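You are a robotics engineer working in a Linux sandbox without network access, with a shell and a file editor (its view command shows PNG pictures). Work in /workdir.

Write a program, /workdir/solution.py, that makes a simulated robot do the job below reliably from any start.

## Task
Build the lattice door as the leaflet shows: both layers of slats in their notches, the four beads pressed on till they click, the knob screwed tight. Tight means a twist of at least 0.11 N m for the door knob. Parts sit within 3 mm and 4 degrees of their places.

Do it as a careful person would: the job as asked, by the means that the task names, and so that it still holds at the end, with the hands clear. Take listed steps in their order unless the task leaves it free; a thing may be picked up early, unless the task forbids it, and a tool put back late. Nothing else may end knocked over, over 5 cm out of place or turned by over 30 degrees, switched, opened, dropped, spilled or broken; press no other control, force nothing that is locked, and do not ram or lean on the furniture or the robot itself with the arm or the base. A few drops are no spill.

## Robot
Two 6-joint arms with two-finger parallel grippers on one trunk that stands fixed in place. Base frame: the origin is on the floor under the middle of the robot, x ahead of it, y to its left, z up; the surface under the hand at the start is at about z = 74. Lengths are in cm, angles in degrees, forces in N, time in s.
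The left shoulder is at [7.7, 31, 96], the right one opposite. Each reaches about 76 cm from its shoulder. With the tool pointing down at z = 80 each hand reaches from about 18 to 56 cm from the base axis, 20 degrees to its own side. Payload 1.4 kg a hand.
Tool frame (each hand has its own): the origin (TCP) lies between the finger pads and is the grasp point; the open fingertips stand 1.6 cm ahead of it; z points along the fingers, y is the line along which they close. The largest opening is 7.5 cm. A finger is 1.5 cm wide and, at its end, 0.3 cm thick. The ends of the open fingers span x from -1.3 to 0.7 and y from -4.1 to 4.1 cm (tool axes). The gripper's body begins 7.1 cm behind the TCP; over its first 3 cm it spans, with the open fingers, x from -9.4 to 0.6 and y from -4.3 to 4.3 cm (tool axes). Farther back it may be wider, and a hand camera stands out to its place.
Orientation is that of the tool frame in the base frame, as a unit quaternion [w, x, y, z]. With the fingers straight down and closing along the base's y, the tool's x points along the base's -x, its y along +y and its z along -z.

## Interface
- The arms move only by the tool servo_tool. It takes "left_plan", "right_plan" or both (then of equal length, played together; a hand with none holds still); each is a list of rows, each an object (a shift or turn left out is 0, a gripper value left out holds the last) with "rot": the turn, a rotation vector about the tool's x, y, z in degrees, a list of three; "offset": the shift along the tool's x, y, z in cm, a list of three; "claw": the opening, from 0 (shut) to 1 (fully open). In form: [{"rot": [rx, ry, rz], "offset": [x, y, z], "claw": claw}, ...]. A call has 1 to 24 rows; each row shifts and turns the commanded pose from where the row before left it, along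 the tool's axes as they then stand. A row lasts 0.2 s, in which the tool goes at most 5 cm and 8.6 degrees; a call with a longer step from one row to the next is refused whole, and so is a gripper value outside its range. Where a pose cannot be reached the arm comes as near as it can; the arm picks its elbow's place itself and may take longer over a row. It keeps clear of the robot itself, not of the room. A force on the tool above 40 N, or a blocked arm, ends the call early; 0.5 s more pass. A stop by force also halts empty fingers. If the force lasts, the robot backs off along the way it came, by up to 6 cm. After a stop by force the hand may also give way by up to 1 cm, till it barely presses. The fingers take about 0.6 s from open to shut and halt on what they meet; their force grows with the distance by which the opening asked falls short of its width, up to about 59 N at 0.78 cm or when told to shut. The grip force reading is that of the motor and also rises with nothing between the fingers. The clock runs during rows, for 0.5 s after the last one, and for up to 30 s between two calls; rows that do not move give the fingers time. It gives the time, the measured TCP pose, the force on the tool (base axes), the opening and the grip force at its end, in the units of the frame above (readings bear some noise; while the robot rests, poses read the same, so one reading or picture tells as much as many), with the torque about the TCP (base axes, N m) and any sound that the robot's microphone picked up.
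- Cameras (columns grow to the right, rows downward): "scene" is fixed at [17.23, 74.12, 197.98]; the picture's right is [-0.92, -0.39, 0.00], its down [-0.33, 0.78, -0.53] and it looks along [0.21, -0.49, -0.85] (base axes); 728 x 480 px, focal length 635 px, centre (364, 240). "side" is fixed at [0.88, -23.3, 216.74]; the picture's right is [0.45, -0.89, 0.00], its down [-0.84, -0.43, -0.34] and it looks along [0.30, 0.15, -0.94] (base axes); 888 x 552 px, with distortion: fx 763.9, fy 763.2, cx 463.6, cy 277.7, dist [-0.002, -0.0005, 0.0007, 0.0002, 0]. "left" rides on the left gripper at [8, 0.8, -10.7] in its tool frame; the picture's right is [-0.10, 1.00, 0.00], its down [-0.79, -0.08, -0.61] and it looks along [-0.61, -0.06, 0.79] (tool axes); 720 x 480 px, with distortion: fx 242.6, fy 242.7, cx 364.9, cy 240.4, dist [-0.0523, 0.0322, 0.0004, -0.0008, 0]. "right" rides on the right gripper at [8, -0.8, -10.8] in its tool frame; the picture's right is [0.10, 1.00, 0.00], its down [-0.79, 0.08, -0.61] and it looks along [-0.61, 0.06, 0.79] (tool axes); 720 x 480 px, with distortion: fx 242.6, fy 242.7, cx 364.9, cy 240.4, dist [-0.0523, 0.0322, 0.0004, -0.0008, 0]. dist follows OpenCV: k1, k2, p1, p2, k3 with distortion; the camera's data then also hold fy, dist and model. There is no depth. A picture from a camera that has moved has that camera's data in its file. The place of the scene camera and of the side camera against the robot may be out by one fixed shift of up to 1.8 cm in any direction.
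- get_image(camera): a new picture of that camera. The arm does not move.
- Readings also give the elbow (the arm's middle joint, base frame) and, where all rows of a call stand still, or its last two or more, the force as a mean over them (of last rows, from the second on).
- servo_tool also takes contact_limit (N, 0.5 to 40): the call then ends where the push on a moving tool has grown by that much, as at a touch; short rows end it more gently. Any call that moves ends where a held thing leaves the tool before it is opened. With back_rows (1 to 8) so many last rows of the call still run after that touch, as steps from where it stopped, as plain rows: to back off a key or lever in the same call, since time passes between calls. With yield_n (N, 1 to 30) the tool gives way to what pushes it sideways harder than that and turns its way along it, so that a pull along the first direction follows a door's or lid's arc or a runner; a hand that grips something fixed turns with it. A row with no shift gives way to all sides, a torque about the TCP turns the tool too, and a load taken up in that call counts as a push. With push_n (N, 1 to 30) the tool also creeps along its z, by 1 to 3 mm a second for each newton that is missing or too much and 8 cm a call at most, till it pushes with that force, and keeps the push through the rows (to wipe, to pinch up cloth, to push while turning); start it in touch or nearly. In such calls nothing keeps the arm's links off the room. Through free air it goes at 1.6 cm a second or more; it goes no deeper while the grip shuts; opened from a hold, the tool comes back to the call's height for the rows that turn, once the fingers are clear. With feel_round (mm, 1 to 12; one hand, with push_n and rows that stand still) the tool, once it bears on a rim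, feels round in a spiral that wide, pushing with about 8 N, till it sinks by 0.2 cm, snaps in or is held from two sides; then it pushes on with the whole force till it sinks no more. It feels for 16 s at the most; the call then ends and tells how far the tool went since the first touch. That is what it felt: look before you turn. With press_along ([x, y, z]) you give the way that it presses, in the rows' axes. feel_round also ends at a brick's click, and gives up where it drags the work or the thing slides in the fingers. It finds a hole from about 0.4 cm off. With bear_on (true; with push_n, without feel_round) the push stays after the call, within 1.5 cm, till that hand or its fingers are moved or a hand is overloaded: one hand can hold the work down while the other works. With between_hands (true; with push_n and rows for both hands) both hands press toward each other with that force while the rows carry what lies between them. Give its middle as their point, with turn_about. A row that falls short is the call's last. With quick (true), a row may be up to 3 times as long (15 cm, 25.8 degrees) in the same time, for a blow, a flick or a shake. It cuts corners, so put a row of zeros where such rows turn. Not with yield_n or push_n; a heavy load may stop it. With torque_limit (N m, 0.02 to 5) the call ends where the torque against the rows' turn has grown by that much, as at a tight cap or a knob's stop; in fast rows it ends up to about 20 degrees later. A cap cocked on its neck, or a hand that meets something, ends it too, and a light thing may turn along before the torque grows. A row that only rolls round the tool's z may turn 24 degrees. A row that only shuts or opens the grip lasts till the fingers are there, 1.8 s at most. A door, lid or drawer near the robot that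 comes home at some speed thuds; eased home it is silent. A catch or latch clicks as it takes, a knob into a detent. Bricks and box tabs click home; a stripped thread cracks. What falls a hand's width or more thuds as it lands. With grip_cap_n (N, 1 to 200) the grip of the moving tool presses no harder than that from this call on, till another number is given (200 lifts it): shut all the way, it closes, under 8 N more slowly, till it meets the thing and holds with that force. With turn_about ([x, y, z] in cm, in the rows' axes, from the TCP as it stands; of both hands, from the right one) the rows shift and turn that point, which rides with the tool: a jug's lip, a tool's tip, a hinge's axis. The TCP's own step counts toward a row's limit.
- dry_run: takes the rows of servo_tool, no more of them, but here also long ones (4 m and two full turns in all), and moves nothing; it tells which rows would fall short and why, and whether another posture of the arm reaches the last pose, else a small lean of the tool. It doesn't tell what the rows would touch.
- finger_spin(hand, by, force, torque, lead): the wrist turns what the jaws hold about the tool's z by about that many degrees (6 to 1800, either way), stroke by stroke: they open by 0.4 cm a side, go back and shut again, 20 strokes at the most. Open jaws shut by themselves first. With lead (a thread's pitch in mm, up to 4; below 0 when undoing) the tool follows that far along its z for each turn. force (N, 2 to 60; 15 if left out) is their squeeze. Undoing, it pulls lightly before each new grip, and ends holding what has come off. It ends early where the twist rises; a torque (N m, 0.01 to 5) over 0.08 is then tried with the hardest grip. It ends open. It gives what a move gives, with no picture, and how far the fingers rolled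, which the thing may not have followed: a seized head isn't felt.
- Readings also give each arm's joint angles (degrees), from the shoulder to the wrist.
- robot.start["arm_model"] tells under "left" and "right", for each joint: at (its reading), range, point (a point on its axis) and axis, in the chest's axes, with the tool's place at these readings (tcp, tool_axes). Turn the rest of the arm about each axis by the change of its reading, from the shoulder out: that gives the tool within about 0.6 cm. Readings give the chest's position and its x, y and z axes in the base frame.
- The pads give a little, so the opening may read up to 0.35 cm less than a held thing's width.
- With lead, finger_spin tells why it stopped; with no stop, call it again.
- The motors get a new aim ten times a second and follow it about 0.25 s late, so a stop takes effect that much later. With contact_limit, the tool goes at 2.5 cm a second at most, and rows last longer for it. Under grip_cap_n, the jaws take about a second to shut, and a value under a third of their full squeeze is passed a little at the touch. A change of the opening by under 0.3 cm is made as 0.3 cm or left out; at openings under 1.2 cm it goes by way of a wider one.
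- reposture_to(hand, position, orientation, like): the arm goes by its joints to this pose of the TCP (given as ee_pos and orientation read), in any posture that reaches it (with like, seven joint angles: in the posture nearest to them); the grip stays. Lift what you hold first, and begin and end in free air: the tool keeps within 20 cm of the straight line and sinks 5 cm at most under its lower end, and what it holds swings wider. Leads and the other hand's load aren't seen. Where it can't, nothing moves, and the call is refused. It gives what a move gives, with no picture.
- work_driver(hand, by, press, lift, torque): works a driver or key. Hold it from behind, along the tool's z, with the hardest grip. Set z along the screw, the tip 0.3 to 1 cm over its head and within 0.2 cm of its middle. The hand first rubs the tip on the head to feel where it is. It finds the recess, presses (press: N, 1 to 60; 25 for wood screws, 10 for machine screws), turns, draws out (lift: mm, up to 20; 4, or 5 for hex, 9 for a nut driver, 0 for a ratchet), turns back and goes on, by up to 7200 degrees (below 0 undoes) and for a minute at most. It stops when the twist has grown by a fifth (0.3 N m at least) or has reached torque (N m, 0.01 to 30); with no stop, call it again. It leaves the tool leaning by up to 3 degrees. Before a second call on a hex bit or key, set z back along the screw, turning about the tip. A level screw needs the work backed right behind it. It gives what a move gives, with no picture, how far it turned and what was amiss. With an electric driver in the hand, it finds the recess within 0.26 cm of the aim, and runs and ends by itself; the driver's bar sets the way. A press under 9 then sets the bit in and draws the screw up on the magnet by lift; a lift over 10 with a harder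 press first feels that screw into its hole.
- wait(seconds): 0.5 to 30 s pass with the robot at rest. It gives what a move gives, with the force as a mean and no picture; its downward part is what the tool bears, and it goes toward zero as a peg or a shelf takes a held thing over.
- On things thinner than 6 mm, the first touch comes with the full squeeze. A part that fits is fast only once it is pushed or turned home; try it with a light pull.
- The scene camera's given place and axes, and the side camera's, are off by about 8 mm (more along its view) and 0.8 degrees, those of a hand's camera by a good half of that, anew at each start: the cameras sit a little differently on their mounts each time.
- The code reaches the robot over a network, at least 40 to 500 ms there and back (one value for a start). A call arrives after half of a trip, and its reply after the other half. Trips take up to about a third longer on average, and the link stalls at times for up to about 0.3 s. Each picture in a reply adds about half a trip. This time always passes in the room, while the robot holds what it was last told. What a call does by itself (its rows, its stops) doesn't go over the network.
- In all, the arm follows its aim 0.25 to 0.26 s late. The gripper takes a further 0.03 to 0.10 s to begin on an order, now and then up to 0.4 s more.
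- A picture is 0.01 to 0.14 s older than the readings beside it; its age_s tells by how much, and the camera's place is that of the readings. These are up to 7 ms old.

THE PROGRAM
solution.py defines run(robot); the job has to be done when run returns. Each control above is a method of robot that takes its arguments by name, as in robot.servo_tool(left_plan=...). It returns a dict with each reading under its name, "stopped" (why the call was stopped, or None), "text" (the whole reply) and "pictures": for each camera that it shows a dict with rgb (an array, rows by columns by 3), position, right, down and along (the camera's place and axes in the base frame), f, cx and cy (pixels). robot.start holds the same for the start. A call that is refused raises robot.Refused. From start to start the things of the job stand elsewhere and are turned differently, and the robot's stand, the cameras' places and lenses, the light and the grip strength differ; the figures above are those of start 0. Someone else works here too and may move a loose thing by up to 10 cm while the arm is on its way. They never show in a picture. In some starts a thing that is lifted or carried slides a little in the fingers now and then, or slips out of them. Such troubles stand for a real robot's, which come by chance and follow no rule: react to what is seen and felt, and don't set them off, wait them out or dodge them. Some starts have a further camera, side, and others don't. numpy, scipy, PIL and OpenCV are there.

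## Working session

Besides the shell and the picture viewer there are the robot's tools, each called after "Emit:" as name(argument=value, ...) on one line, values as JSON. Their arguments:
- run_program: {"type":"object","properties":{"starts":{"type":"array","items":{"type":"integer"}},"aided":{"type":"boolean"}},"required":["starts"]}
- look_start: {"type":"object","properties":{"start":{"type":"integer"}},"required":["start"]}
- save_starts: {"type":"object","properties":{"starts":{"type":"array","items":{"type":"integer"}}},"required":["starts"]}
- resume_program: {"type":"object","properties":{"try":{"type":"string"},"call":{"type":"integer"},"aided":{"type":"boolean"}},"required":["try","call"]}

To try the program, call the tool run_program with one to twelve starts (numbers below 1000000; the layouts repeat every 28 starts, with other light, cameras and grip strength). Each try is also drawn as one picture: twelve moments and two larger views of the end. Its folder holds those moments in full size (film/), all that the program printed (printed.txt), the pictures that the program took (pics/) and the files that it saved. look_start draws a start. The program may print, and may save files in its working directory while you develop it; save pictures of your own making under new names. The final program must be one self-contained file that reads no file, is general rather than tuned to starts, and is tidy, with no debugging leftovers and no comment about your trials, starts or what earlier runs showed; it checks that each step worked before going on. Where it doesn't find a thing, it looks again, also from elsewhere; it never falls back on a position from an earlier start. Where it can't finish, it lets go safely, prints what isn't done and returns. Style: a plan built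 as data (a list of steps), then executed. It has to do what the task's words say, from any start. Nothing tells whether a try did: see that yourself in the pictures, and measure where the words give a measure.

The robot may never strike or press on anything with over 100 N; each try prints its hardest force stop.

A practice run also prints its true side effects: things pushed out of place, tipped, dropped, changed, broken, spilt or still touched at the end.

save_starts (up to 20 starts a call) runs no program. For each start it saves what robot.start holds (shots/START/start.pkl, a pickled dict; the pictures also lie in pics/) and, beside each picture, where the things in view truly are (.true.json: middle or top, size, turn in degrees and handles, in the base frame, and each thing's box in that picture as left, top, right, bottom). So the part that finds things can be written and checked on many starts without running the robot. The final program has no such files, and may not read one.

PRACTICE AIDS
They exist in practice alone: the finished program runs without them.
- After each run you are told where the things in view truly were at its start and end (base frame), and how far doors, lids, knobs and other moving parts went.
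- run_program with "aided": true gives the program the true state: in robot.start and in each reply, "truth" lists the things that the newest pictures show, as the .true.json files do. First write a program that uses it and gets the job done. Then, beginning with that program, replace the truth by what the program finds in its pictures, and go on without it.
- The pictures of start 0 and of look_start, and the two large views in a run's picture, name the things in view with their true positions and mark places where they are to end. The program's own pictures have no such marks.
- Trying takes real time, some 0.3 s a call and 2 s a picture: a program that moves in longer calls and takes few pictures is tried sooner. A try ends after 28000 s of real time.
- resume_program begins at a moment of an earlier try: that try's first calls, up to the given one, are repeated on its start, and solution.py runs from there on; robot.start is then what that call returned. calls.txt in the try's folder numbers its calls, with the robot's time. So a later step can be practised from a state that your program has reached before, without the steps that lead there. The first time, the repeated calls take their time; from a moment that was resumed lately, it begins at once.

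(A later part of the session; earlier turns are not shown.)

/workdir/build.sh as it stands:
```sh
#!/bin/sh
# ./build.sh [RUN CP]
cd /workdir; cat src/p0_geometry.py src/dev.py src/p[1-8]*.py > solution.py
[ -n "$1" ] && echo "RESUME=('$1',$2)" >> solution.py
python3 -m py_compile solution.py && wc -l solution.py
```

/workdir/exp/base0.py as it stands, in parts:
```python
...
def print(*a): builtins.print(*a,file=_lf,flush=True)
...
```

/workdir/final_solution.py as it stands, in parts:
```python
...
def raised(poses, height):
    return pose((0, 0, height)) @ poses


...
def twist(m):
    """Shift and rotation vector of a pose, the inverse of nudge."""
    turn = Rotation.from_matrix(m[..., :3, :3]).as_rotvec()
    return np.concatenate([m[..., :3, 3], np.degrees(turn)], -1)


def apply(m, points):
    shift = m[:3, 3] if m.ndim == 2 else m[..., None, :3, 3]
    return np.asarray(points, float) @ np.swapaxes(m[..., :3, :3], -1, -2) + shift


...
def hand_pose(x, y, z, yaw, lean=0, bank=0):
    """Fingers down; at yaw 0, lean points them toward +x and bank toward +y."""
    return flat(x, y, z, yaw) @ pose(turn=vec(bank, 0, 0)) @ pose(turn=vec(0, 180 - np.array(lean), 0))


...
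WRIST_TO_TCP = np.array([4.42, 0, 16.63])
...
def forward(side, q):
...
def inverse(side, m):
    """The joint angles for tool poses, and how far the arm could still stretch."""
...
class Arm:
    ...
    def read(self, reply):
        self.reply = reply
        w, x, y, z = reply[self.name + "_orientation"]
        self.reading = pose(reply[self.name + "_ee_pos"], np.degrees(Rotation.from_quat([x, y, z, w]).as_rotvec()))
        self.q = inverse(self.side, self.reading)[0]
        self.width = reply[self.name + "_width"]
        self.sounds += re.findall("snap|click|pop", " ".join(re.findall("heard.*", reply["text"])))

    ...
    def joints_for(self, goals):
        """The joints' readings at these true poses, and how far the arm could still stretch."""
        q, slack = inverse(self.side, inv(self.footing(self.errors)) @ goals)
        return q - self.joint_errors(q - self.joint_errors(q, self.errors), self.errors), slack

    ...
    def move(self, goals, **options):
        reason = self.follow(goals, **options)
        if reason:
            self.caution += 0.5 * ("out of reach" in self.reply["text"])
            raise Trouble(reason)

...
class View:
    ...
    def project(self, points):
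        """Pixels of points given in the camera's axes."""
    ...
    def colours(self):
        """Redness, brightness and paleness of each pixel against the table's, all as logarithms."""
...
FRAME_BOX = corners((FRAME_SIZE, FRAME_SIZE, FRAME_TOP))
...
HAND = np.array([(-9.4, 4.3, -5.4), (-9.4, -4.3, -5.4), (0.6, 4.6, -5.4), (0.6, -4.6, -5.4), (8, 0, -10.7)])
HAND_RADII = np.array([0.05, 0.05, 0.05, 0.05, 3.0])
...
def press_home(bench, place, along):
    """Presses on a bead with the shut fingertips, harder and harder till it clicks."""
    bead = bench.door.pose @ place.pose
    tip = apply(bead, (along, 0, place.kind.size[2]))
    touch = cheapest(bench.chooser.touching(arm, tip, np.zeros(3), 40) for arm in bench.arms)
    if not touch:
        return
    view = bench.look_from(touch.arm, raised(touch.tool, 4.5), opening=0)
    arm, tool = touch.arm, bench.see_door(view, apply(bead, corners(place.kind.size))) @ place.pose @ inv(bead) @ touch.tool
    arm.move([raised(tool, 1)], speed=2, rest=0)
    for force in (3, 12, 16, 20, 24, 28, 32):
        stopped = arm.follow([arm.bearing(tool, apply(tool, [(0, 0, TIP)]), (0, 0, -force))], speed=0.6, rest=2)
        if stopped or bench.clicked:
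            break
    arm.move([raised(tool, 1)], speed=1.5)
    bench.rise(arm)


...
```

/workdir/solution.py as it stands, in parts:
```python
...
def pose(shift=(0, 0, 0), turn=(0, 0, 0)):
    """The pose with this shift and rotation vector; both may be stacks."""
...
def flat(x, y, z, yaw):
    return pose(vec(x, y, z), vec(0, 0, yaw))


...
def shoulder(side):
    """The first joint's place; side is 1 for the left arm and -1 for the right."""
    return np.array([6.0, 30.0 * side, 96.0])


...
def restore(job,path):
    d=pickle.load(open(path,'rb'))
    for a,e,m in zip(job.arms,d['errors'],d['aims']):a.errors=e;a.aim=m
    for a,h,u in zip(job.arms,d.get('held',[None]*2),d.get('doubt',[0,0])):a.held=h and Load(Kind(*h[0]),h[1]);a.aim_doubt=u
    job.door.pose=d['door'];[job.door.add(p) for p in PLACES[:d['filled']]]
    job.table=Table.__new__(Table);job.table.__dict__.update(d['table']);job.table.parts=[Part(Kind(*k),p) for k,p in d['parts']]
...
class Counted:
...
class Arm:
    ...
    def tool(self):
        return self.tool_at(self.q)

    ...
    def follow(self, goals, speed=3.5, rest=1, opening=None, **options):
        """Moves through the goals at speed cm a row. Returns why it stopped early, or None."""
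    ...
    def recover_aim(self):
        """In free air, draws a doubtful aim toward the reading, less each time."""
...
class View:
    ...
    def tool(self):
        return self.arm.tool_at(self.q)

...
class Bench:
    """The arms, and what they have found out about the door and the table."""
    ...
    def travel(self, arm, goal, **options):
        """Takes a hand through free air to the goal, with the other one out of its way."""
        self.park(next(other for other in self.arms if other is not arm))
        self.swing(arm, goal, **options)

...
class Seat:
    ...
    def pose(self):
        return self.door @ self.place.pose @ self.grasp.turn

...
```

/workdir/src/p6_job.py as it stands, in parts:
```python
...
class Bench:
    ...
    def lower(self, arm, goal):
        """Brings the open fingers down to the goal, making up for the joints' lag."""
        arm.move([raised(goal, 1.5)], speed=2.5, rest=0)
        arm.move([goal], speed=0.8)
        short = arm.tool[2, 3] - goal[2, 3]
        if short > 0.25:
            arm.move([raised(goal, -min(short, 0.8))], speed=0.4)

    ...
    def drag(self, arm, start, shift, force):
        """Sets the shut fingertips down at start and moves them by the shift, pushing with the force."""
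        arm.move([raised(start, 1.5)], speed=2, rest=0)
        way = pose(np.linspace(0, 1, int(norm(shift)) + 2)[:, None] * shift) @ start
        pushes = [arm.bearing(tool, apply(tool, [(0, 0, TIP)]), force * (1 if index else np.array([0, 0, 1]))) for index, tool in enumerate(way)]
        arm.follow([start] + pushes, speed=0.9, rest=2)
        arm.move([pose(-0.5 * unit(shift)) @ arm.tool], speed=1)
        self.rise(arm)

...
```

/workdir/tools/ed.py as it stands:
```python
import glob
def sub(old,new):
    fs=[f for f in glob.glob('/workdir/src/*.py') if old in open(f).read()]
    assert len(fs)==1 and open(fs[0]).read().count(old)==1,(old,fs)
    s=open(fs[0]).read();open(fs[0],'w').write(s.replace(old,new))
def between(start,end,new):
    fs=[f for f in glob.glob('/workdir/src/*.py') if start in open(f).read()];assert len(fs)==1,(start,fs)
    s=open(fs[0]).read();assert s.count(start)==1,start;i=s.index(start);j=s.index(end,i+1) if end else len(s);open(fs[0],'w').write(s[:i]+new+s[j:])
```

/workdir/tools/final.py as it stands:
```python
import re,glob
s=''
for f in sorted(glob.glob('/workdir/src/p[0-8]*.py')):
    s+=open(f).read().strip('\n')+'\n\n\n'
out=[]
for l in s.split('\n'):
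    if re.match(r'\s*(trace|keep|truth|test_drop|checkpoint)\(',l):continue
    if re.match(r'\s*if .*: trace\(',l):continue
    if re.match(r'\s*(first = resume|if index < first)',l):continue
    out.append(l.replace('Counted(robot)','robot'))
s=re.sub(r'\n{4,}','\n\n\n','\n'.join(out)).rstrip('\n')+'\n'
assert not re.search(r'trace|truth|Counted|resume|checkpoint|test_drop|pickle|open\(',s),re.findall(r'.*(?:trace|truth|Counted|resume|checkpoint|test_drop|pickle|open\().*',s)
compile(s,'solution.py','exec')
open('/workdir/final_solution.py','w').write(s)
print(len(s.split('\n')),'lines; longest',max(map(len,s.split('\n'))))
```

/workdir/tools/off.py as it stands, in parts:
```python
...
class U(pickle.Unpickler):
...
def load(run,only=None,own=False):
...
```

```bash
cd /workdir; cat tools/off.py | head -40; ls runs/042_start233/film; sed -n 510,516p runs/042_start233/calls.txt; grep -n -B3 -A3 "STOPPED 513" runs/042_start233/log.txt | cut -c1-200
```

```text
import glob,pickle,json,sys,time
for f in sorted(glob.glob('/workdir/src/p*.py')): exec(compile(open(f).read(),f,'exec'))
np.set_printoptions(precision=2,suppress=True,linewidth=220)
def trace(*a):print(*[('%.2f'%x if isinstance(x,float) else x) for x in a])
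def keep(v):pass
class FakeArm(Arm):
    def __init__(s,name):
        s.name=name;s.side=1 if name=='left' else -1;s.errors=USUAL_ERRORS;s.held=None;s.caution=0
class U(pickle.Unpickler):
    def find_class(s,m,n):
        if m in('<run_path>','__main__'):return globals()[n]
        return super().find_class(m,n)
def load(run,only=None,own=False):
    arms={h:FakeArm(h) for h in('left','right')}
    files=sorted([f for f in glob.glob(run+'/pics/*.png') if not f.split('/')[-1].startswith('000')],key=lambda f:int(f.split('/')[-1].split('_')[0]))
    n=sum(1 for l in open(run+'/log.txt') if l.startswith('view '));files=files[-n:]
    out=[];f=open(run+'/views.pkl','rb')
    for p in files:
        try:d=U(f).load()
        except EOFError:break
        if only and d['number'] not in only: continue
        v=View.__new__(View);v.__dict__.update(d);v.rgb=cv2.imread(p)[...,::-1].copy();v.file=p
        if own: v.arm=FakeArm(d['name']);v.arm.errors=d['errors']
        else: v.arm=arms[d['name']]
        out.append(v)
    return list(arms.values()),out
def things(n): return json.load(open(f'/workdir/shots/{n%28}/pics/000_scene.true.json'))['things']
def true_door(n):
    t=things(n)[0];return flat(*t['centre'][:2],74,t['yaw'])@pose((-.35,0,0))
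def show(v,sc=2): return cv2.resize(v.rgb[...,::-1],None,fx=sc,fy=sc,interpolation=cv2.INTER_CUBIC)
def dots(im,v,P,col=(255,255,0),sc=2):
    Pc=apply(inv(v.camera),np.reshape(P,(-1,3)))
    for u in v.project(Pc[(Pc[:,2]>.4*norm(Pc,axis=1))]): cv2.circle(im,tuple(((u+.5)*sc*16-8).astype(int)),12,col,-1,cv2.LINE_AA,4)
    return im
def drawfit(im,v,f,sc=2):
    P=apply(f.pose,f.points);dots(im,v,P[f.matched],(255,255,0),sc);return dots(im,v,P[~f.matched],(255,0,255),sc)
00_0s.png
01_42s.png
02_109s.png
03_154s.png
04_248s.png
05_352s.png
06_539s.png
07_741s.png
08_915s.png
09_1070s.png
10_1320s.png
11_1537s.png
510 1057.2 s servo_tool
511 1057.5 s get_image
512 1059.3 s servo_tool
513 1060.8 s servo_tool
514 1061.9 s servo_tool
515 1063.8 s servo_tool
516 1064.8 s servo_tool
813-view 105 left
814-knob fit lying knob [ -0.12  -0.13 360.87] contrast 1.61 [3394, 4932, 4931, 4157, 4160, 4160, 4934]
815-left t 1059 at [28.29 44.09 77.34] lag [ 0.22 -0.22  0.25] [ 0.28 -0.14 -0.14] w 3.51 
816:STOPPED 513 stopped in row 3 (left hand): the force on the tool passed its limit at 40 N (the readings are from after the stop); the commanded pose is now the measured one
817-left t 1061 at [28.3  44.2  75.77] lag [ 0.23 -0.11  0.17] [ 0.18 -0.05 -0.2 ] w 3.51 stops so far: 1, the hardest at 40 N | stopped in row 3 (left hand): the force on the tool passed its limit at
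818-TROUBLE screw the knob tight                        ~~~~~~~~~~~^^^^^^^
819-  File "solution.py", line 1551, in fetch
```

```bash
cd /workdir; cat > tools/q1.py <<'E'
exec(open('/workdir/tools/off.py').read())
arms,V=load('/workdir/runs/042_start233',[105],own=True)
v=V[0];a=v.arm
def jac(side,q):
    m=forward(side,q);J=np.array([np.r_[(forward(side,q+.01*e)[:3,3]-m[:3,3])/np.radians(.01),twist(forward(side,q+.01*e)@inv(m))[3:]/.01] for e in np.eye(6)]).T
    return J
for d in (0,-5.5,-7):
    t=raised(v.tool,d);q=a.joints_for(t)[0];J=jac(1,q);F=inv(J.T)[:3]
    print(d,t[:3,3],q,'force per 100Ncm',100*norm(F,axis=0),'wrist',apply(t,-WRIST_TO_TCP),'hand z',apply(t,HAND)[:,2]-HAND_RADII-74)
print(v.tool)
for t in (hand_pose(40,30,76,0,10),hand_pose(25,30,76,0,0),hand_pose(28,45,76,20,0)):
    q=inverse(1,t)[0];print(q,100*norm(inv(jac(1,q).T)[:3],axis=0))
im=cv2.imread('/workdir/runs/042_start233/film/09_1070s.png');print(im.shape)
cv2.imwrite('/workdir/v/a.png',np.hstack([v.rgb[...,::-1],cv2.resize(im,(int(im.shape[1]*480/im.shape[0]),480))]))
E
python3 tools/q1.py
```

```text
0 [28.41 43.97 82.61] [-17.73  -4.15 152.6    5.71 125.36  53.63] force per 100Ncm [4.7  5.77 4.25 6.96 2.05 5.19] wrist [26.67 36.37 97.95] hand z [18.84 18.87 12.16 12.2   8.24]
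-5.5 [28.41 43.97 77.11] [-17.72  11.43 157.02 -14.29 125.36  53.64] force per 100Ncm [4.71 6.33 4.19 7.68 2.05 5.19] wrist [26.67 36.37 92.45] hand z [13.34 13.37  6.66  6.7   2.74]
-7 [28.41 43.97 75.61] [-17.72  16.51 157.53 -19.87 125.36  53.64] force per 100Ncm [4.71 6.41 4.18 7.81 2.05 5.19] wrist [26.67 36.37 90.95] hand z [11.84 11.87  5.16  5.2   1.24]
[[-0.16 -0.98  0.15 28.41]
 [-0.73  0.22  0.65 43.97]
 [-0.67 -0.   -0.74 82.61]
 [ 0.    0.    0.    1.  ]]
[  0.    32.73 115.84  21.43  90.     0.  ] [2.82 3.87 4.99 4.05 0.49 2.78]
[  0.    17.07 143.9   19.02  90.     0.  ] [4.27 4.95 4.28 5.18 0.   4.27]
[-32.27  28.39 124.92  26.69  90.   -12.27] [3.23 4.06 4.7  4.25 0.   3.23]
(400, 640, 3)
```

View /workdir/v/a.png

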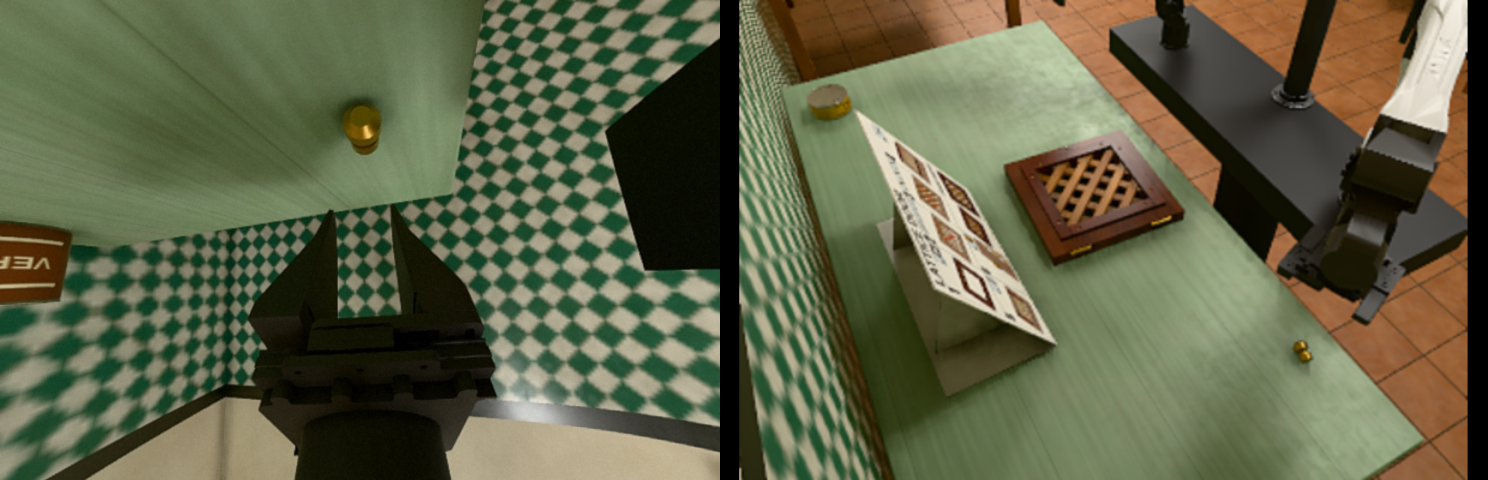

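```bash
cd /workdir; ./build.sh; cat >> solution.py <<'E'

def run(robot):
    bench=Bench(Counted(robot));resume_=restore(bench,'/workdir/runs/042_start233/cp_16.pkl')
    a=bench.arms[0]
    R=np.array([[-0.16,-0.98,0.15],[-0.73,0.22,0.65],[-0.67,0,-0.74]]);u,_,vt=np.linalg.svd(R)
    t=np.eye(4);t[:3,:3]=u@vt;t[:3,3]=28.41,43.97,82.61
    for g in (t,hand_pose(25,30,82.6,0,0),hand_pose(40,30,82.6,0,10)):
        bench.travel(a,g,opening=3.5)
        for d in (0,-2,-4,-5,-5.5,-6,-6.5,-7,-5,0):
            r=a.follow([raised(g,d)],speed=.8)
            print(d,a.q.round(0),a.reply['left_ft_force'],a.reply['left_ft_torque'],round(a.tool[2,3]-g[2,3]-d,2),r and r[:60])
E
```

```text
1982 solution.py
```

Emit:
resume_program(try="042_start233", call=508)

```text
start 233: the program ran to its end; ended at 1108 s after 34 calls; force stops 0; side effects: none; picture: runs/043_start233/film.png
truly, at the start (base frame, cm): door frame middle [44.7, -4.6, 75.8], turned 88.0 degrees; long slat middle [47.3, 14.1, 74.4], turned 1.0 degrees; medium slat middle [39.3, 18.7, 74.4], turned 4.0 degrees; medium slat middle [44.6, 25.3, 74.4], turned -169.0 degrees; short slat middle [44.6, 50.3, 74.4], turned -46.0 degrees; short slat middle [46.4, 36.9, 74.4], turned -173.0 degrees; long slat middle [54.7, -24.4, 74.4], turned -2.0 degrees; medium slat middle [37.7, -31.4, 74.4], turned -178.0 degrees; medium slat middle [45.3, -42.0, 74.4], turned -173.0 degrees; short slat middle [27.5, -39.9, 74.4], turned 32.0 degrees; short slat middle [62.6, -34.8, 74.4], turned -156.0 degrees; long bead middle [43.4, 31.4, 74.5], turned 1.0 degrees; short bead middle [67.5, 31.6, 74.5], turned -105.0 degrees; long bead middle [60.6, -50.0, 74.5], turned 15.0 degrees; short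 bead middle [36.1, -52.3, 74.5], turned -71.0 degrees; door knob middle [28.1, 45.0, 75.2], turned 78.0 degrees
truly, at the end (base frame, cm): door frame middle [41.6, -4.2, 75.8], turned 87.0 degrees; long slat middle [41.6, -4.5, 75.2], turned -48.0 degrees; medium slat middle [38.9, -1.6, 76.1], turned 42.0 degrees; medium slat middle [44.6, -1.9, 75.2], turned 132.0 degrees; short slat middle [36.2, 1.4, 76.1], turned 42.0 degrees; short slat middle [47.6, 0.9, 75.2], turned 132.0 degrees; long slat middle [41.6, -4.6, 76.1], turned 42.0 degrees; medium slat middle [38.6, -7.2, 75.2], turned 132.0 degrees; medium slat middle [44.3, -7.5, 76.1], turned -138.0 degrees; short slat middle [35.6, -9.9, 75.2], turned -48.0 degrees; short slat middle [47.0, -10.5, 76.1], turned -138.0 degrees; long bead middle [31.6, -4.0, 77.1], turned -93.0 degrees; short bead middle [42.1, 5.5, 77.1], turned -93.0 degrees; long bead middle [51.6, -5.0, 77.1], turned 87.0 degrees; short bead middle [41.1, -14.5, 77.1], turned -93.0 degrees; door knob middle [28.2, 45.0, 75.2], turned 138.0 degrees
0 [-17.  -4. 153.   6. 125.  53.] [1.2, -0.8, -0.4] [0.0, 0.0, -0.01] -0.01 None
-2 [-18.   1. 155.  -2. 125.  53.] [-0.6, 0.0, 0.6] [-0.01, 0.01, 0.02] 0.07 None
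-4 [-18.   6. 156.  -9. 125.  53.] [0.4, 0.2, 1.0] [0.0, 0.04, -0.01] 0.05 None
-5 [-17.  10. 157. -12. 125.  54.] [-0.1, -0.9, 0.9] [0.01, 0.01, -0.01] 0.09 None
-5.5 [-18.  11. 157. -15. 125.  54.] [-0.5, -0.5, 0.7] [-0.06, -0.03, 0.04] -0.05 None
-6 [-18.  13. 157. -16. 125.  54.] [-0.3, -0.4, 0.6] [0.0, 0.02, -0.02] -0.03 None
-6.5 [-18.  14. 158. -18. 125.  53.] [-1.1, -0.7, 2.0] [-0.02, 0.09, 0.02] 0.09 None
-7 [-18.  16. 158. -20. 125.  53.] [-1.5, -1.7, 6.2] [-0.07, 0.02, 0.05] 0.15 None
-5 [-18.  10. 157. -13. 125.  53.] [-0.2, 0.1, -0.5] [0.01, -0.03, 0.01] -0.14 None
0 [-18.  -4. 153.   5. 125.  53.] [0.2, 0.2, -1.9] [0.01, -0.02, 0.0] -0.18 None
0 [ -0.   3. 140.  36.  90.   2.] [-0.5, -0.1, -0.2] [0.0, -0.02, 0.05] -0.07 None
-2 [ -0.   7. 142.  30.  90.   1.] [0.0, 0.3, 0.3] [0.0, -0.02, 0.0] -0.04 None
-4 [ -0.  10. 144.  25.  90.   2.] [0.0, 0.7, 1.9] [0.0, 0.01, 0.01] 0.01 None
-5 [ -0.  12. 144.  22.  90.   2.] [-1.0, 0.3, 0.6] [-0.01, 0.01, -0.06] 0.13 None
-5.5 [ -0.  14. 145.  20.  90.   2.] [0.2, 1.1, 0.0] [-0.02, 0.04, -0.02] 0.08 None
-6 [  0.  15. 145.  19.  90.   2.] [-0.7, 0.3, 0.9] [-0.01, -0.01, -0.01] 0.07 None
-6.5 [  0.  16. 145.  17.  90.   2.] [-0.8, -0.4, 1.5] [0.01, 0.0, -0.01] 0.03 None
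-7 [  0.  17. 146.  17.  90.   2.] [0.3, 0.9, 0.0] [0.01, 0.0, -0.01] 0.29 None
-5 [ -0.  12. 144.  22.  90.   2.] [-0.5, -0.3, -0.6] [0.0, -0.02, 0.0] 0.16 None
0 [  0.   2. 140.  37.  90.   2.] [1.3, -0.1, -2.0] [-0.03, -0.05, -0.03] 0.16 None
0 [  0.  23. 112.  34.  90.   2.] [0.2, 0.0, -0.1] [0.01, 0.0, 0.0] 0.42 None
-2 [  0.  25. 114.  29.  90.   2.] [-0.5, 0.5, 0.8] [-0.01, 0.04, 0.02] 0.42 None
-4 [ -0.  28. 116.  25.  90.   2.] [-0.9, -0.4, 1.2] [0.04, 0.07, 0.01] 0.4 None
-5 [  0.  29. 116.  23.  89.   2.] [0.4, 0.7, 0.7] [0.0, 0.0, -0.02] 0.38 None
-5.5 [  0.  30. 116.  22.  89.   2.] [-1.2, -0.2, 1.4] [0.01, 0.03, 0.0] 0.49 None
-6 [  0.  31. 117.  21.  90.   2.] [0.0, -0.6, 1.9] [0.0, 0.04, 0.01] 0.41 None
-6.5 [  0.  31. 117.  20.  89.   2.] [0.8, -0.3, 1.0] [0.02, 0.03, 0.0] 0.4 None
-7 [  0.  32. 117.  19.  89.   2.] [-0.4, 0.1, -0.4] [-0.01, 0.01, 0.04] 0.45 None
-5 [  0.  30. 117.  22.  90.   2.] [0.9, -0.1, -1.0] [0.0, -0.05, 0.01] -0.06 None
0 [ -0.  23. 113.  33.  89.   1.] [-0.1, 0.0, -0.3] [0.0, -0.08, -0.02] -0.02 None
```

```bash
cd /workdir; ./build.sh; cat >> solution.py <<'E'

def run(robot):
    bench=Bench(Counted(robot));resume_=restore(bench,'/workdir/runs/042_start233/cp_16.pkl')
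    a=bench.arms[0]
    R=np.array([[-0.16,-0.98,0.15],[-0.73,0.22,0.65],[-0.67,0,-0.74]]);u,_,vt=np.linalg.svd(R)
    t=np.eye(4);t[:3,:3]=u@vt;t[:3,3]=28.41,43.97,75.61
    g=pose(shoulder(1))@flat(0,0,0,-18)@pose(-shoulder(1))@t
    bench.travel(a,raised(g,7),opening=3.5)
    for d in (0.1,0,-.1,-.25):
        for speed in (.8,.4,.2):
            a.follow([raised(g,1.5)],speed=2.5,rest=0)
            r=a.follow([raised(g,d)],speed=speed)
            print(d,speed,a.reply['left_ft_force'],a.reply['left_ft_torque'],round(a.tool[2,3]-g[2,3],2),r and r[:80])
            a.follow([raised(g,4)]);a.recover_aim()
E
```

```text
1982 solution.py
```

Emit:
resume_program(try="042_start233", call=508)

```text
start 233: the program ran to its end; ended at 1114 s after 38 calls; force stops 1, the hardest at 40 N; side effects: none; picture: runs/044_start233/film.png
truly, at the start (base frame, cm): door frame middle [44.7, -4.6, 75.8], turned 88.0 degrees; long slat middle [47.3, 14.1, 74.4], turned 1.0 degrees; medium slat middle [39.3, 18.7, 74.4], turned 4.0 degrees; medium slat middle [44.6, 25.3, 74.4], turned -169.0 degrees; short slat middle [44.6, 50.3, 74.4], turned -46.0 degrees; short slat middle [46.4, 36.9, 74.4], turned -173.0 degrees; long slat middle [54.7, -24.4, 74.4], turned -2.0 degrees; medium slat middle [37.7, -31.4, 74.4], turned -178.0 degrees; medium slat middle [45.3, -42.0, 74.4], turned -173.0 degrees; short slat middle [27.5, -39.9, 74.4], turned 32.0 degrees; short slat middle [62.6, -34.8, 74.4], turned -156.0 degrees; long bead middle [43.4, 31.4, 74.5], turned 1.0 degrees; short bead middle [67.5, 31.6, 74.5], turned -105.0 degrees; long bead middle [60.6, -50.0, 74.5], turned 15.0 degrees; short bead middle [36.1, -52.3, 74.5], turned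 -71.0 degrees; door knob middle [28.1, 45.0, 75.2], turned 78.0 degrees
truly, at the end (base frame, cm): door frame middle [41.6, -4.2, 75.8], turned 87.0 degrees; long slat middle [41.6, -4.5, 75.2], turned -48.0 degrees; medium slat middle [38.9, -1.6, 76.1], turned 42.0 degrees; medium slat middle [44.6, -1.9, 75.2], turned 132.0 degrees; short slat middle [36.2, 1.4, 76.1], turned 42.0 degrees; short slat middle [47.6, 0.9, 75.2], turned 132.0 degrees; long slat middle [41.6, -4.6, 76.1], turned 42.0 degrees; medium slat middle [38.6, -7.2, 75.2], turned 132.0 degrees; medium slat middle [44.3, -7.5, 76.1], turned -138.0 degrees; short slat middle [35.6, -9.9, 75.2], turned -48.0 degrees; short slat middle [47.0, -10.5, 76.1], turned -138.0 degrees; long bead middle [31.6, -4.0, 77.1], turned -93.0 degrees; short bead middle [42.1, 5.5, 77.1], turned -93.0 degrees; long bead middle [51.6, -5.0, 77.1], turned 87.0 degrees; short bead middle [41.1, -14.5, 77.1], turned -93.0 degrees; door knob middle [28.1, 45.0, 75.2], turned 78.0 degrees
0.1 0.8 [-0.7, -0.5, 1.5] [-0.02, -0.02, -0.02] 0.14 None
0.1 0.4 [-0.9, -1.5, 2.0] [0.01, 0.01, 0.02] 0.18 None
0.1 0.2 [-0.5, -0.4, 1.4] [0.02, 0.04, 0.0] 0.22 None
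0 0.8 [-0.4, 0.3, 2.3] [-0.06, -0.03, 0.03] 0.14 None
0 0.4 [0.0, -0.2, 3.0] [0.01, 0.08, 0.03] 0.13 None
0 0.2 [-2.2, -0.9, 2.5] [0.02, 0.04, 0.03] 0.11 None
-0.1 0.8 [-1.9, -2.0, 4.0] [0.01, 0.11, 0.06] 0.13 None
-0.1 0.4 [-1.8, -2.2, 4.5] [0.04, 0.12, 0.09] 0.1 None
-0.1 0.2 [-1.1, -1.2, 5.6] [-0.02, 0.08, 0.03] 0.1 None
-0.25 0.8 [-0.7, -0.1, -1.2] [0.01, 0.03, -0.01] 0.14 stopped in row 4 (left hand): the force on the tool passed its limit at 40 N (th
-0.25 0.4 [-1.4, -1.6, 5.2] [-0.04, 0.11, 0.07] 0.12 None
-0.25 0.2 [-0.2, 0.0, 2.6] [-0.02, 0.08, 0.02] 0.13 None
```

```bash
cd /workdir; python3 - <<'E'
exec(open('tools/ed.py').read())
sub('''        arm.move([goal], speed=0.8)
        short''','''        arm.move([goal], speed=0.35)
        short''')
sub('''raised(goal, -min(short, 0.8))], speed=0.4)''','''raised(goal, -min(short, 0.8))], speed=0.3)''')
sub('''        arm.move([raised(start, 1.5)], speed=2, rest=0)
''','''        arm.move([raised(start, 1.5)], speed=2, rest=0)
        arm.move([start], speed=0.35, rest=0)
''')
sub("arm.follow([start] + pushes, speed=0.9","arm.follow(pushes, speed=0.9")
sub("(0, 0, -force))], speed=0.6, rest=2)","(0, 0, -force))], speed=0.4, rest=2)")
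E
./build.sh
cat > tools/q2.py <<'E'
exec(open('/workdir/tools/off.py').read())
import re
out=[]
for run in ('040_start213','042_start226','042_start229'):
    L=open(f'/workdir/runs/{run}/log.txt').read().split('\n')
    i=[k for k,l in enumerate(L) if 'does not lie in its' in l][0]
    ns=[int(l.split()[1]) for l in L[:i] if l.startswith('view ')][-2:]
    _,V=load('/workdir/runs/'+run,ns,own=True)
    row=[]
    for v in V:
        im=v.rgb[...,::-1];c=v.colours[...,0]>.3
        cp=U(open(f'/workdir/runs/{run}/cp_6.pkl','rb')).load()
        P=v.project(apply(inv(v.camera),apply(cp['door'],FRAME_BOX)));lo=np.maximum(P.min(0),0).astype(int);hi=np.minimum(P.max(0),(720,480)).astype(int)
        row.append(cv2.resize(im[lo[1]:hi[1],lo[0]:hi[0]],(620,380),interpolation=cv2.INTER_CUBIC))
    out.append(np.hstack(row))
cv2.imwrite('/workdir/v/a.png',np.vstack(out))
E
python3 tools/q2.py
```

```text
1983 solution.py
```

View /workdir/v/a.png

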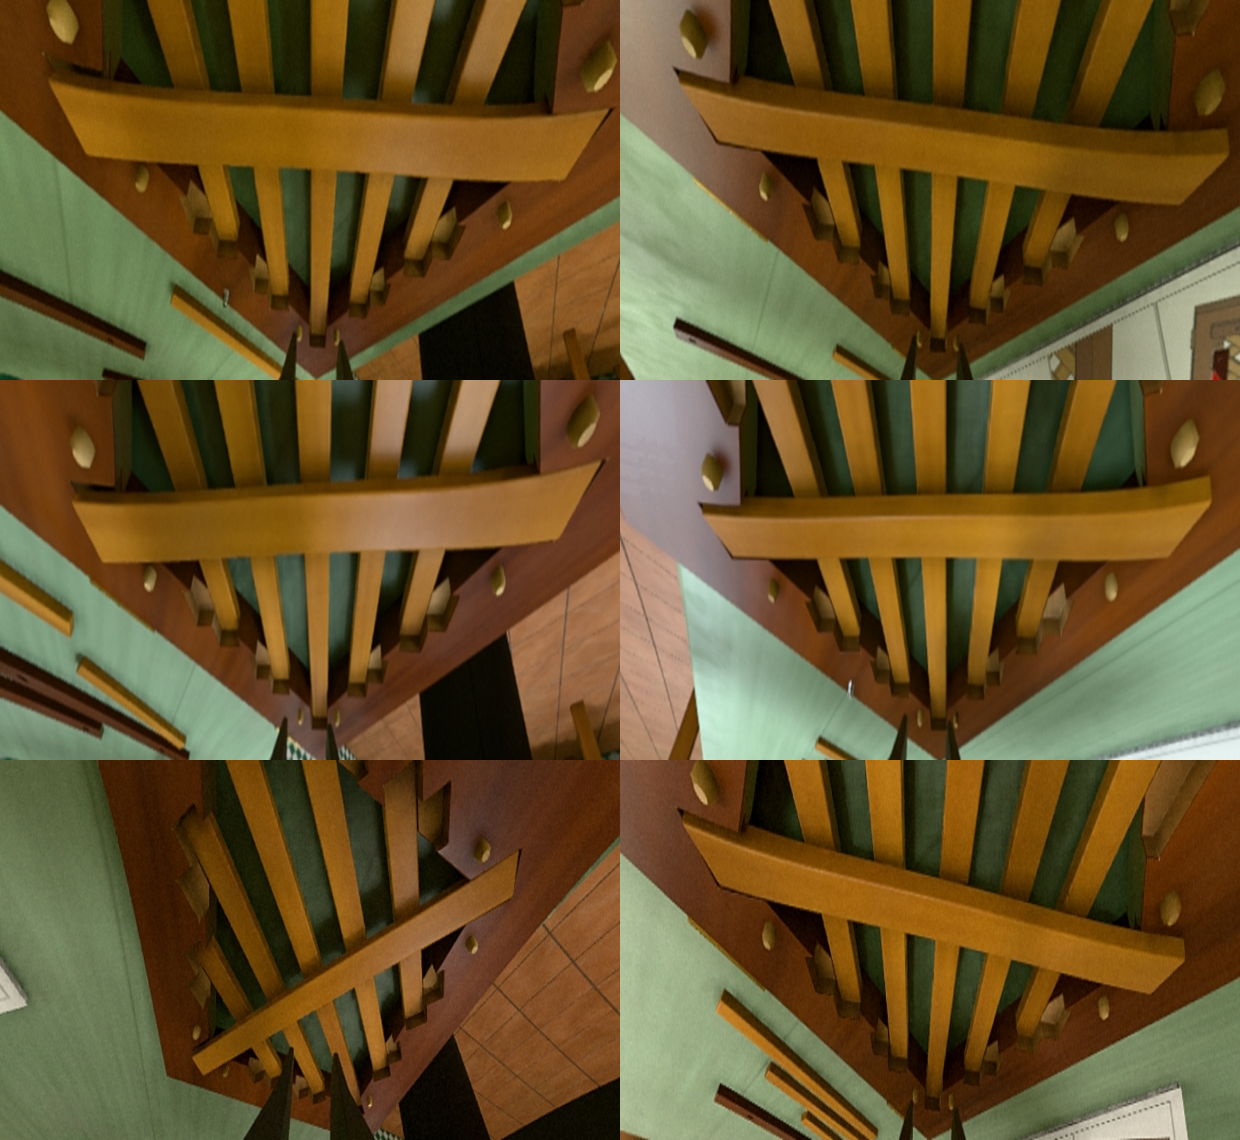

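```bash
cd /workdir; for p in "042_start226:does not find its pins" "042_start223:does not click"; do r=${p%%:*}; k=${p#*:}; n=$(grep -n "Trouble: .*$k" runs/$r/log.txt | head -1 | cut -d: -f1); s=$(head -$n runs/$r/log.txt | grep -n '^=====' | tail -1 | cut -d: -f1); echo "## $r"; sed -n "$s,${n}p" runs/$r/log.txt | grep -E '^=====|^near pin|^far sw|^door fit|^load fit|^press|^HEARD|^STOPPED|^bar fit' | sed -e 's/  */ /g' | cut -c1-130 | head -24; done
```

```text
## 042_start226
===== short bead [-10. 0.] short bead [ 63.72 -47.87] 6.77 right [ 4.9 0. 1.72 -0. 45. -0. ]
bar fit [0.99, 0.3] [-0.15 -0.11 0. 0. 0. -0.66]
load fit 0.68 [-0.56 0.09 0.18] gain 0.15
load fit 0.68 [-0.04 0.06 0.22] gain 0.04
door fit 0.84 708 [ 0.13 -0.09 0.01 0.32 -0.14 0.12]
near pin 0.00 0.00 [-0.17 -0.12 0.89 -0.14 -0.19 1.81]
far swayed 2 [-0.46 -0.34 0.58 -0.45 -0.32 1.04]
far swayed 3.50 [-0.45 -0.38 0.57 -0.45 -0.29 0.96]
near pin 0.20 0.00 [-0.14 0.02 0.73 -0.11 -0.06 1.61]
far swayed 2 [-0.28 -0.06 0.57 -0.28 0.04 0.93]
far swayed 3.50 [-0.31 -0.13 0.53 -0.3 -0.11 0.89]
near pin 0.00 0.20 [-0.04 0.2 0.72 -0.01 0.18 1.66]
far swayed 2 [-0.21 0.05 0.53 -0.21 0.18 0.92]
far swayed 3.50 [-0.34 -0.12 0.52 -0.34 -0.01 0.94]
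near pin -0.20 0.00 [ 0.3 -0.01 0.68 0.33 -0.1 1.51]
far swayed 2 [-0.16 -0.2 0.57 -0.16 -0.2 0.81]
far swayed 3.50 [-0.28 -0.25 0.57 -0.27 -0.26 0.93]
near pin -0.00 -0.20 [-0.14 -0.22 0.69 -0.12 -0.33 1.55]
far swayed 2 [-0.4 -0.31 0.55 -0.4 -0.34 0.85]
far swayed 3.50 [-0.49 -0.34 0.52 -0.49 -0.41 0.9 ]
near pin 0.40 0.00 [-0.37 0.07 0.7 -0.34 0.07 1.61]
far swayed 2 [-0.32 -0.02 0.55 -0.32 0.07 0.91]
far swayed 3.50 [-0.43 -0.03 0.52 -0.42 0.06 0.92]
near pin 0.28 0.28 [-0.23 0.2 0.68 -0.21 0.16 1.47]
## 042_start223
===== long bead [ 0. 10.] long bead [ 62.38 -26.69] 4.07 right [ 4.61 0. 1.72 -0. 25. -0. ]
bar fit [0.93, 0.38] [-0.2 0.22 0. 0. 0. -1.22]
load fit 0.87 [-0.07 0.13 0.31] gain 0.03
load fit 0.86 [ 0.07 0.03 -0.2 ] gain -0.01
door fit 0.90 645 [ 0.13 0.15 -0.05 -0.03 0.07 0.14]
near pin 0.00 0.00 [0.12 0.2 0.73 0.14 0.15 1.57]
far swayed 2 [0.12 0.18 0.64 0.12 0.2 0.72]
far swayed 3.50 [-0.14 0.07 0.19 -0.13 0.35 0.43]
door fit 0.92 762 [-0.11 0.01 0.02 -0.22 0.13 -0.16]
press 3 [-0.06 0.07 -0.63 -0.1 -0.15 -0.08] [-1.0, -0.1, 7.0] []
press 12 [-0.04 0.06 -0.5 -0.15 0.19 0.06] [-1.3, -0.3, 15.9] []
press 16 [-0.01 0.12 -0.45 -0.13 0.08 -0.06] [0.0, 0.6, 18.2] []
press 20 [ 0.05 0.11 -0.41 -0.13 0.08 -0.06] [0.5, -0.2, 23.1] []
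press 24 [ 0.15 0.09 -0.34 -0.2 0.52 0.06] [-0.5, 0.1, 26.6] []
press 28 [ 0.41 0.08 -0.14 -0.17 0.99 0.05] [0.1, 0.5, 28.4] []
press 32 [ 0.55 0.08 0.05 -0.22 1.21 -0.06] [0.8, 0.0, 31.0] []
door fit 0.95 635 [ 0.05 -0.15 -0.1 -0.33 0.05 0.12]
press 3 [-0.11 0.02 -0.56 0.17 -0.25 -0.12] [-0.6, 0.4, 6.5] []
press 12 [-0.09 -0.01 -0.42 0.18 -0.25 -0.01] [1.0, -0.5, 16.1] []
press 16 [-0.07 -0.01 -0.38 0.16 -0.14 -0.01] [-0.8, -0.8, 20.2] []
press 20 [-0.05 0.01 -0.35 0.13 -0.03 -0.01] [0.5, -0.9, 22.8] []
press 24 [ 0. 0.02 -0.31 0.22 0.12 -0.11] [-2.0, -1.0, 26.5] []
press 28 [ 0.38 0.04 -0.1 0.11 0.66 0.01] [-0.2, -0.3, 27.9] []
press 32 [ 0.49 -0.03 0.04 0.17 0.91 0. ] [0.0, 0.3, 30.7] []
```

```bash
cd /workdir; python3 tools/final.py; python3 - <<'E'
import ast,re,collections
s=open('/workdir/final_solution.py').read();t=ast.parse(s)
words=collections.Counter(re.findall(r'[A-Za-z_]\w*',re.sub(r'""".*?"""|#[^\n]*','',s,flags=re.S)))
print('named once:',[n for n in {x.name for x in ast.walk(t) if isinstance(x,(ast.FunctionDef,ast.ClassDef))}|{x.id for x in ast.walk(t) if isinstance(x,ast.Name) and isinstance(x.ctx,ast.Store)}|{a.asname or a.name for x in ast.walk(t) if isinstance(x,(ast.Import,ast.ImportFrom)) for a in x.names} if words[n]==1])
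for f in ast.walk(t):
    if isinstance(f,ast.FunctionDef):
        st={x.id for x in ast.walk(f) if isinstance(x,ast.Name) and isinstance(x.ctx,ast.Store)}|{a.arg for a in f.args.args}
        ld={x.id for x in ast.walk(f) if isinstance(x,ast.Name) and isinstance(x.ctx,ast.Load)}
        u=st-ld-{'_','self'}
        if u:print(f.name,u)
for i,l in enumerate(s.split('\n'),1):
    if len(l)>140:print(i,len(l),l.strip()[:170])
E
grep -n "print(" final_solution.py; tail -34 final_solution.py
```

```text
1878 lines; longest 155
named once: ['MEDIUM_SLAT', 'run', 'SHORT_SLAT']
bar_top {'eye'}
818 144 scores = [view.fit(partial(bar_top, kind), guess, (0.1, 0.06, 0.06, 1, 0.3, 0.3), (3, 2), hidden).score for view, _, hidden in evidence]
1029 155 swings = [(vec(end * (length / 2 - 1.5), side * width / 2, 0.1), vec(0, side, 0), (0, 0, 0, 0, 0, -end * side * angle), vec(-0.4 * end * length, 0, 0))
1138 143 tips = apply(poses, vec(*grid([-1, 0, 0.5], np.array([-2, -1, 1, 2]) * 0.4 + np.array([-1, -1, 1, 1]) * part.kind.size[1] / 2, [TIP])))
1175 146 costs = strain(self.reach.room(arm, tools)) + 40 * (1 - clear.mean(1)) + 8 * abs(slant - 0.6) + norm(rays, axis=-1).max(1) / 4 + turn / 60
1446 145 pushes = [arm.bearing(tool, apply(tool, [(0, 0, TIP)]), force * (1 if index else np.array([0, 0, 1]))) for index, tool in enumerate(way)]
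676:def footprint(points, margin=0.0):
778:        heights[footprint(part.solid)] = part.kind.size[2]
836:        beside = footprint(solid, 1.5) & ~footprint(solid, 0.7) & seen
851:            dark = np.median(colours[footprint(part.solid), 2]) < PALE
857:            rest &= ~footprint(part.solid, 0.5)
869:        self.top = footprint(MAP_POINTS[np.any(wide, axis=0)])
875:        known = [bare, ~self.top, footprint(door.solid, 3)] + [footprint(part.solid, 1.5) for part in self.parts]
918:            knobs = [footprint(part.solid, 2.5) for part in table.parts if part.kind in KNOBS]
919:            self.to_high = distance_to(np.any(knobs + [footprint(door.solid)], axis=0))
920:            self.to_low = distance_to(np.any([footprint(thing.solid) for thing in table.parts + [door]], axis=0))
1051:        return distance_to(np.any([footprint(solid) for solid in solids], axis=0))
1498:        if not part or self.chooser.others(None)[footprint(part.solid)].min() > 0:
1792:        if (footprint(way, 1) & footprint(part.solid)).any():
1816:        lack = min(39.5 - x, table.to_tall[footprint(door.solid)].min() - 3)
1865:            print(f"{step.name}: {trouble}")
1873:            print("Not done:", "; ".join(step.name for step in PLAN[index:]))
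1876:        print("The lattice door is built.")

# ---------------------------------------------------------------- the plan

Step = namedtuple("Step", "name action")
PLAN = ([Step("find the frame and the parts", Bench.get_bearings), Step("bring the frame within reach", station_door)]
        + [Step(f"lay one {place.name}", partial(lay_slat, place=place)) for place in LOWER_SLATS + UPPER_SLATS]
        + [Step(f"press on one {place.name}", partial(press_bead, place=place)) for place in LONG_BEADS + SHORT_BEADS]
        + [Step("bring the stud within reach", bring_stud_near),
           Step("screw the knob tight", partial(screw_knob, place=KNOB_PLACE))])
ATTEMPTS = 10


def carry_out(step, bench, troubles):
    """Does a step, looking afresh after each trouble. Returns whether it worked."""
    for attempt in range(ATTEMPTS):
        try:
            if attempt:
                bench.regain()
            step.action(bench)
            return True
        except troubles as trouble:
            print(f"{step.name}: {trouble}")
    return False


def run(robot):
    bench, troubles = Bench(robot), (Trouble, robot.Refused, LookupError, ValueError, cv2.error)
    for index, step in enumerate(PLAN):
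        if not carry_out(step, bench, troubles):
            print("Not done:", "; ".join(step.name for step in PLAN[index:]))
            break
    else:
        print("The lattice door is built.")
    carry_out(Step("clear the hands", Bench.withdraw), bench, troubles)
```

```bash
cd /workdir && ls && wc -l final_solution.py solution.py && awk 'length>140 {print FILENAME": "FNR": "length}' final_solution.py && cat tools/final.py && grep -n "MEDIUM_SLAT\|SHORT_SLAT" final_solution.py
```

```text
__pycache__
build.sh
exp
final_solution.py
pics
runs
shots
solution.py
src
src_old1
src_old2
src_old3
src_old4
src_old5
src_old6
start0
tools
v
  1877 final_solution.py
  1983 solution.py
  3860 total
final_solution.py: 818: 144
final_solution.py: 1029: 155
final_solution.py: 1138: 143
final_solution.py: 1175: 146
final_solution.py: 1446: 145
import re,glob
s=''
for f in sorted(glob.glob('/workdir/src/p[0-8]*.py')):
    s+=open(f).read().strip('\n')+'\n\n\n'
out=[]
for l in s.split('\n'):
    if re.match(r'\s*(trace|keep|truth|test_drop|checkpoint)\(',l):continue
    if re.match(r'\s*if .*: trace\(',l):continue
    if re.match(r'\s*(first = resume|if index < first)',l):continue
    out.append(l.replace('Counted(robot)','robot'))
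s=re.sub(r'\n{4,}','\n\n\n','\n'.join(out)).rstrip('\n')+'\n'
assert not re.search(r'trace|truth|Counted|resume|checkpoint|test_drop|pickle|open\(',s),re.findall(r'.*(?:trace|truth|Counted|resume|checkpoint|test_drop|pickle|open\().*',s)
compile(s,'solution.py','exec')
open('/workdir/final_solution.py','w').write(s)
print(len(s.split('\n')),'lines; longest',max(map(len,s.split('\n'))))
417:LONG_SLAT, MEDIUM_SLAT, SHORT_SLAT = SLATS = [
```

```bash
cd /workdir && for n in 417 818 1029 1138 1175 1446; do echo "--- $n"; sed -n "$((n-3)),$((n+4))p" final_solution.py; done; grep -n "LONG_SLAT" final_solution.py
```

```text
--- 417
# The door's axes: the origin on the table under the window's middle, x toward the hinges.

Kind = namedtuple("Kind", "name size")
LONG_SLAT, MEDIUM_SLAT, SHORT_SLAT = SLATS = [
    Kind(name + " slat", (length, 1.8, 0.9)) for name, length in (("long", 28.6), ("medium", 20.6), ("short", 12.6))]
LONG_BEAD, SHORT_BEAD = BEADS = [Kind("long bead", (22.4, 2.4, 1.0)), Kind("short bead", (17.5, 2.4, 1.0))]
KNOB, LYING_KNOB = KNOBS = [Kind("knob", (2.45, 2.45, 3.3)), Kind("lying knob", (3.3, 2.45, 2.45))]
BARS = SLATS + BEADS
--- 818
    def refined(guess):
        for view, _, hidden in evidence:
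            guess = view.fit(partial(bar_top, kind), guess, (0.4, 0.3, 0.03, 0.5, 0.3, 3), (8, 5, 3), hidden).pose
        scores = [view.fit(partial(bar_top, kind), guess, (0.1, 0.06, 0.06, 1, 0.3, 0.3), (3, 2), hidden).score for view, _, hidden in evidence]
        return min(scores) + cover(guess[None])[0], guess

    x, y, yaw = grid(*[np.arange(-11, 11.1, 0.6)] * 2, np.arange(-90, 90, 3))
    poses = resting(kind, level(fallen.pose) @ flat(x, y, 0, yaw), heights)
--- 1029
    if kind not in BARS:
        turns = symmetries(KNOB if kind in KNOBS else kind)
        return [(vec(0, 0, height - 0.8) + out * width / 2, out, (*-4 * out, 0, 0, 0), np.zeros(3)) for out in turns[:, :3, 1]]
    swings = [(vec(end * (length / 2 - 1.5), side * width / 2, 0.1), vec(0, side, 0), (0, 0, 0, 0, 0, -end * side * angle), vec(-0.4 * end * length, 0, 0))
              for end, side, angle in zip(*grid([1, -1], [1, -1], [20, 40, 60]))]
    return swings + [(vec(end * length / 2, 0, 0.1), vec(end, 0, 0), (-end * way, 0, 0, 0, 0, 0), np.zeros(3))
                     for end, way in zip(*grid([1, -1], [5, 10]))]

--- 1138
        tools, _, costs = grasps(part.kind)
        origins, heights = part.pose @ HALF_TURNS, relief(self.door, self.table.parts)
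        poses = origins[:, None] @ tools
        tips = apply(poses, vec(*grid([-1, 0, 0.5], np.array([-2, -1, 1, 2]) * 0.4 + np.array([-1, -1, 1, 1]) * part.kind.size[1] / 2, [TIP])))
        clashes = np.maximum(TABLE + heights[cells(tips)] - tips[..., 2], 0).max(-1)
        options = []
        for arm in self.arms:
            total = strain(np.minimum(*[self.reach.room(arm, raised(poses, up)) for up in (0, CARRY - 3)])) + costs + 20 * clashes
--- 1175
        clear = (abs(across) < 1.3) & (abs(down) < 0.85) & ((down < -0.15) | (abs(across) > 0.35 + 0.9 * down))
        slant = (rays @ direction / rays[..., 2]).mean(1)
        turn = norm(twist(inv(arm.goal) @ tools)[:, 3:], axis=1)
        costs = strain(self.reach.room(arm, tools)) + 40 * (1 - clear.mean(1)) + 8 * abs(slant - 0.6) + norm(rays, axis=-1).max(1) / 4 + turn / 60
        return tools[costs.argmin()]

    def touching(self, arm, tip, shift, most_tilt):
        """The cheapest way to set the shut fingertips on this point and to move them by the shift."""
--- 1446
        arm.move([raised(start, 1.5)], speed=2, rest=0)
        arm.move([start], speed=0.35, rest=0)
        way = pose(np.linspace(0, 1, int(norm(shift)) + 2)[:, None] * shift) @ start
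        pushes = [arm.bearing(tool, apply(tool, [(0, 0, TIP)]), force * (1 if index else np.array([0, 0, 1]))) for index, tool in enumerate(way)]
        arm.follow(pushes, speed=0.9, rest=2)
        arm.move([pose(-0.5 * unit(shift)) @ arm.tool], speed=1)
        self.rise(arm)

417:LONG_SLAT, MEDIUM_SLAT, SHORT_SLAT = SLATS = [
1631:    back, outward = (3.3, 0) if place.kind == LONG_SLAT else (0.9, seat.grasp.turn[1, 1])
```

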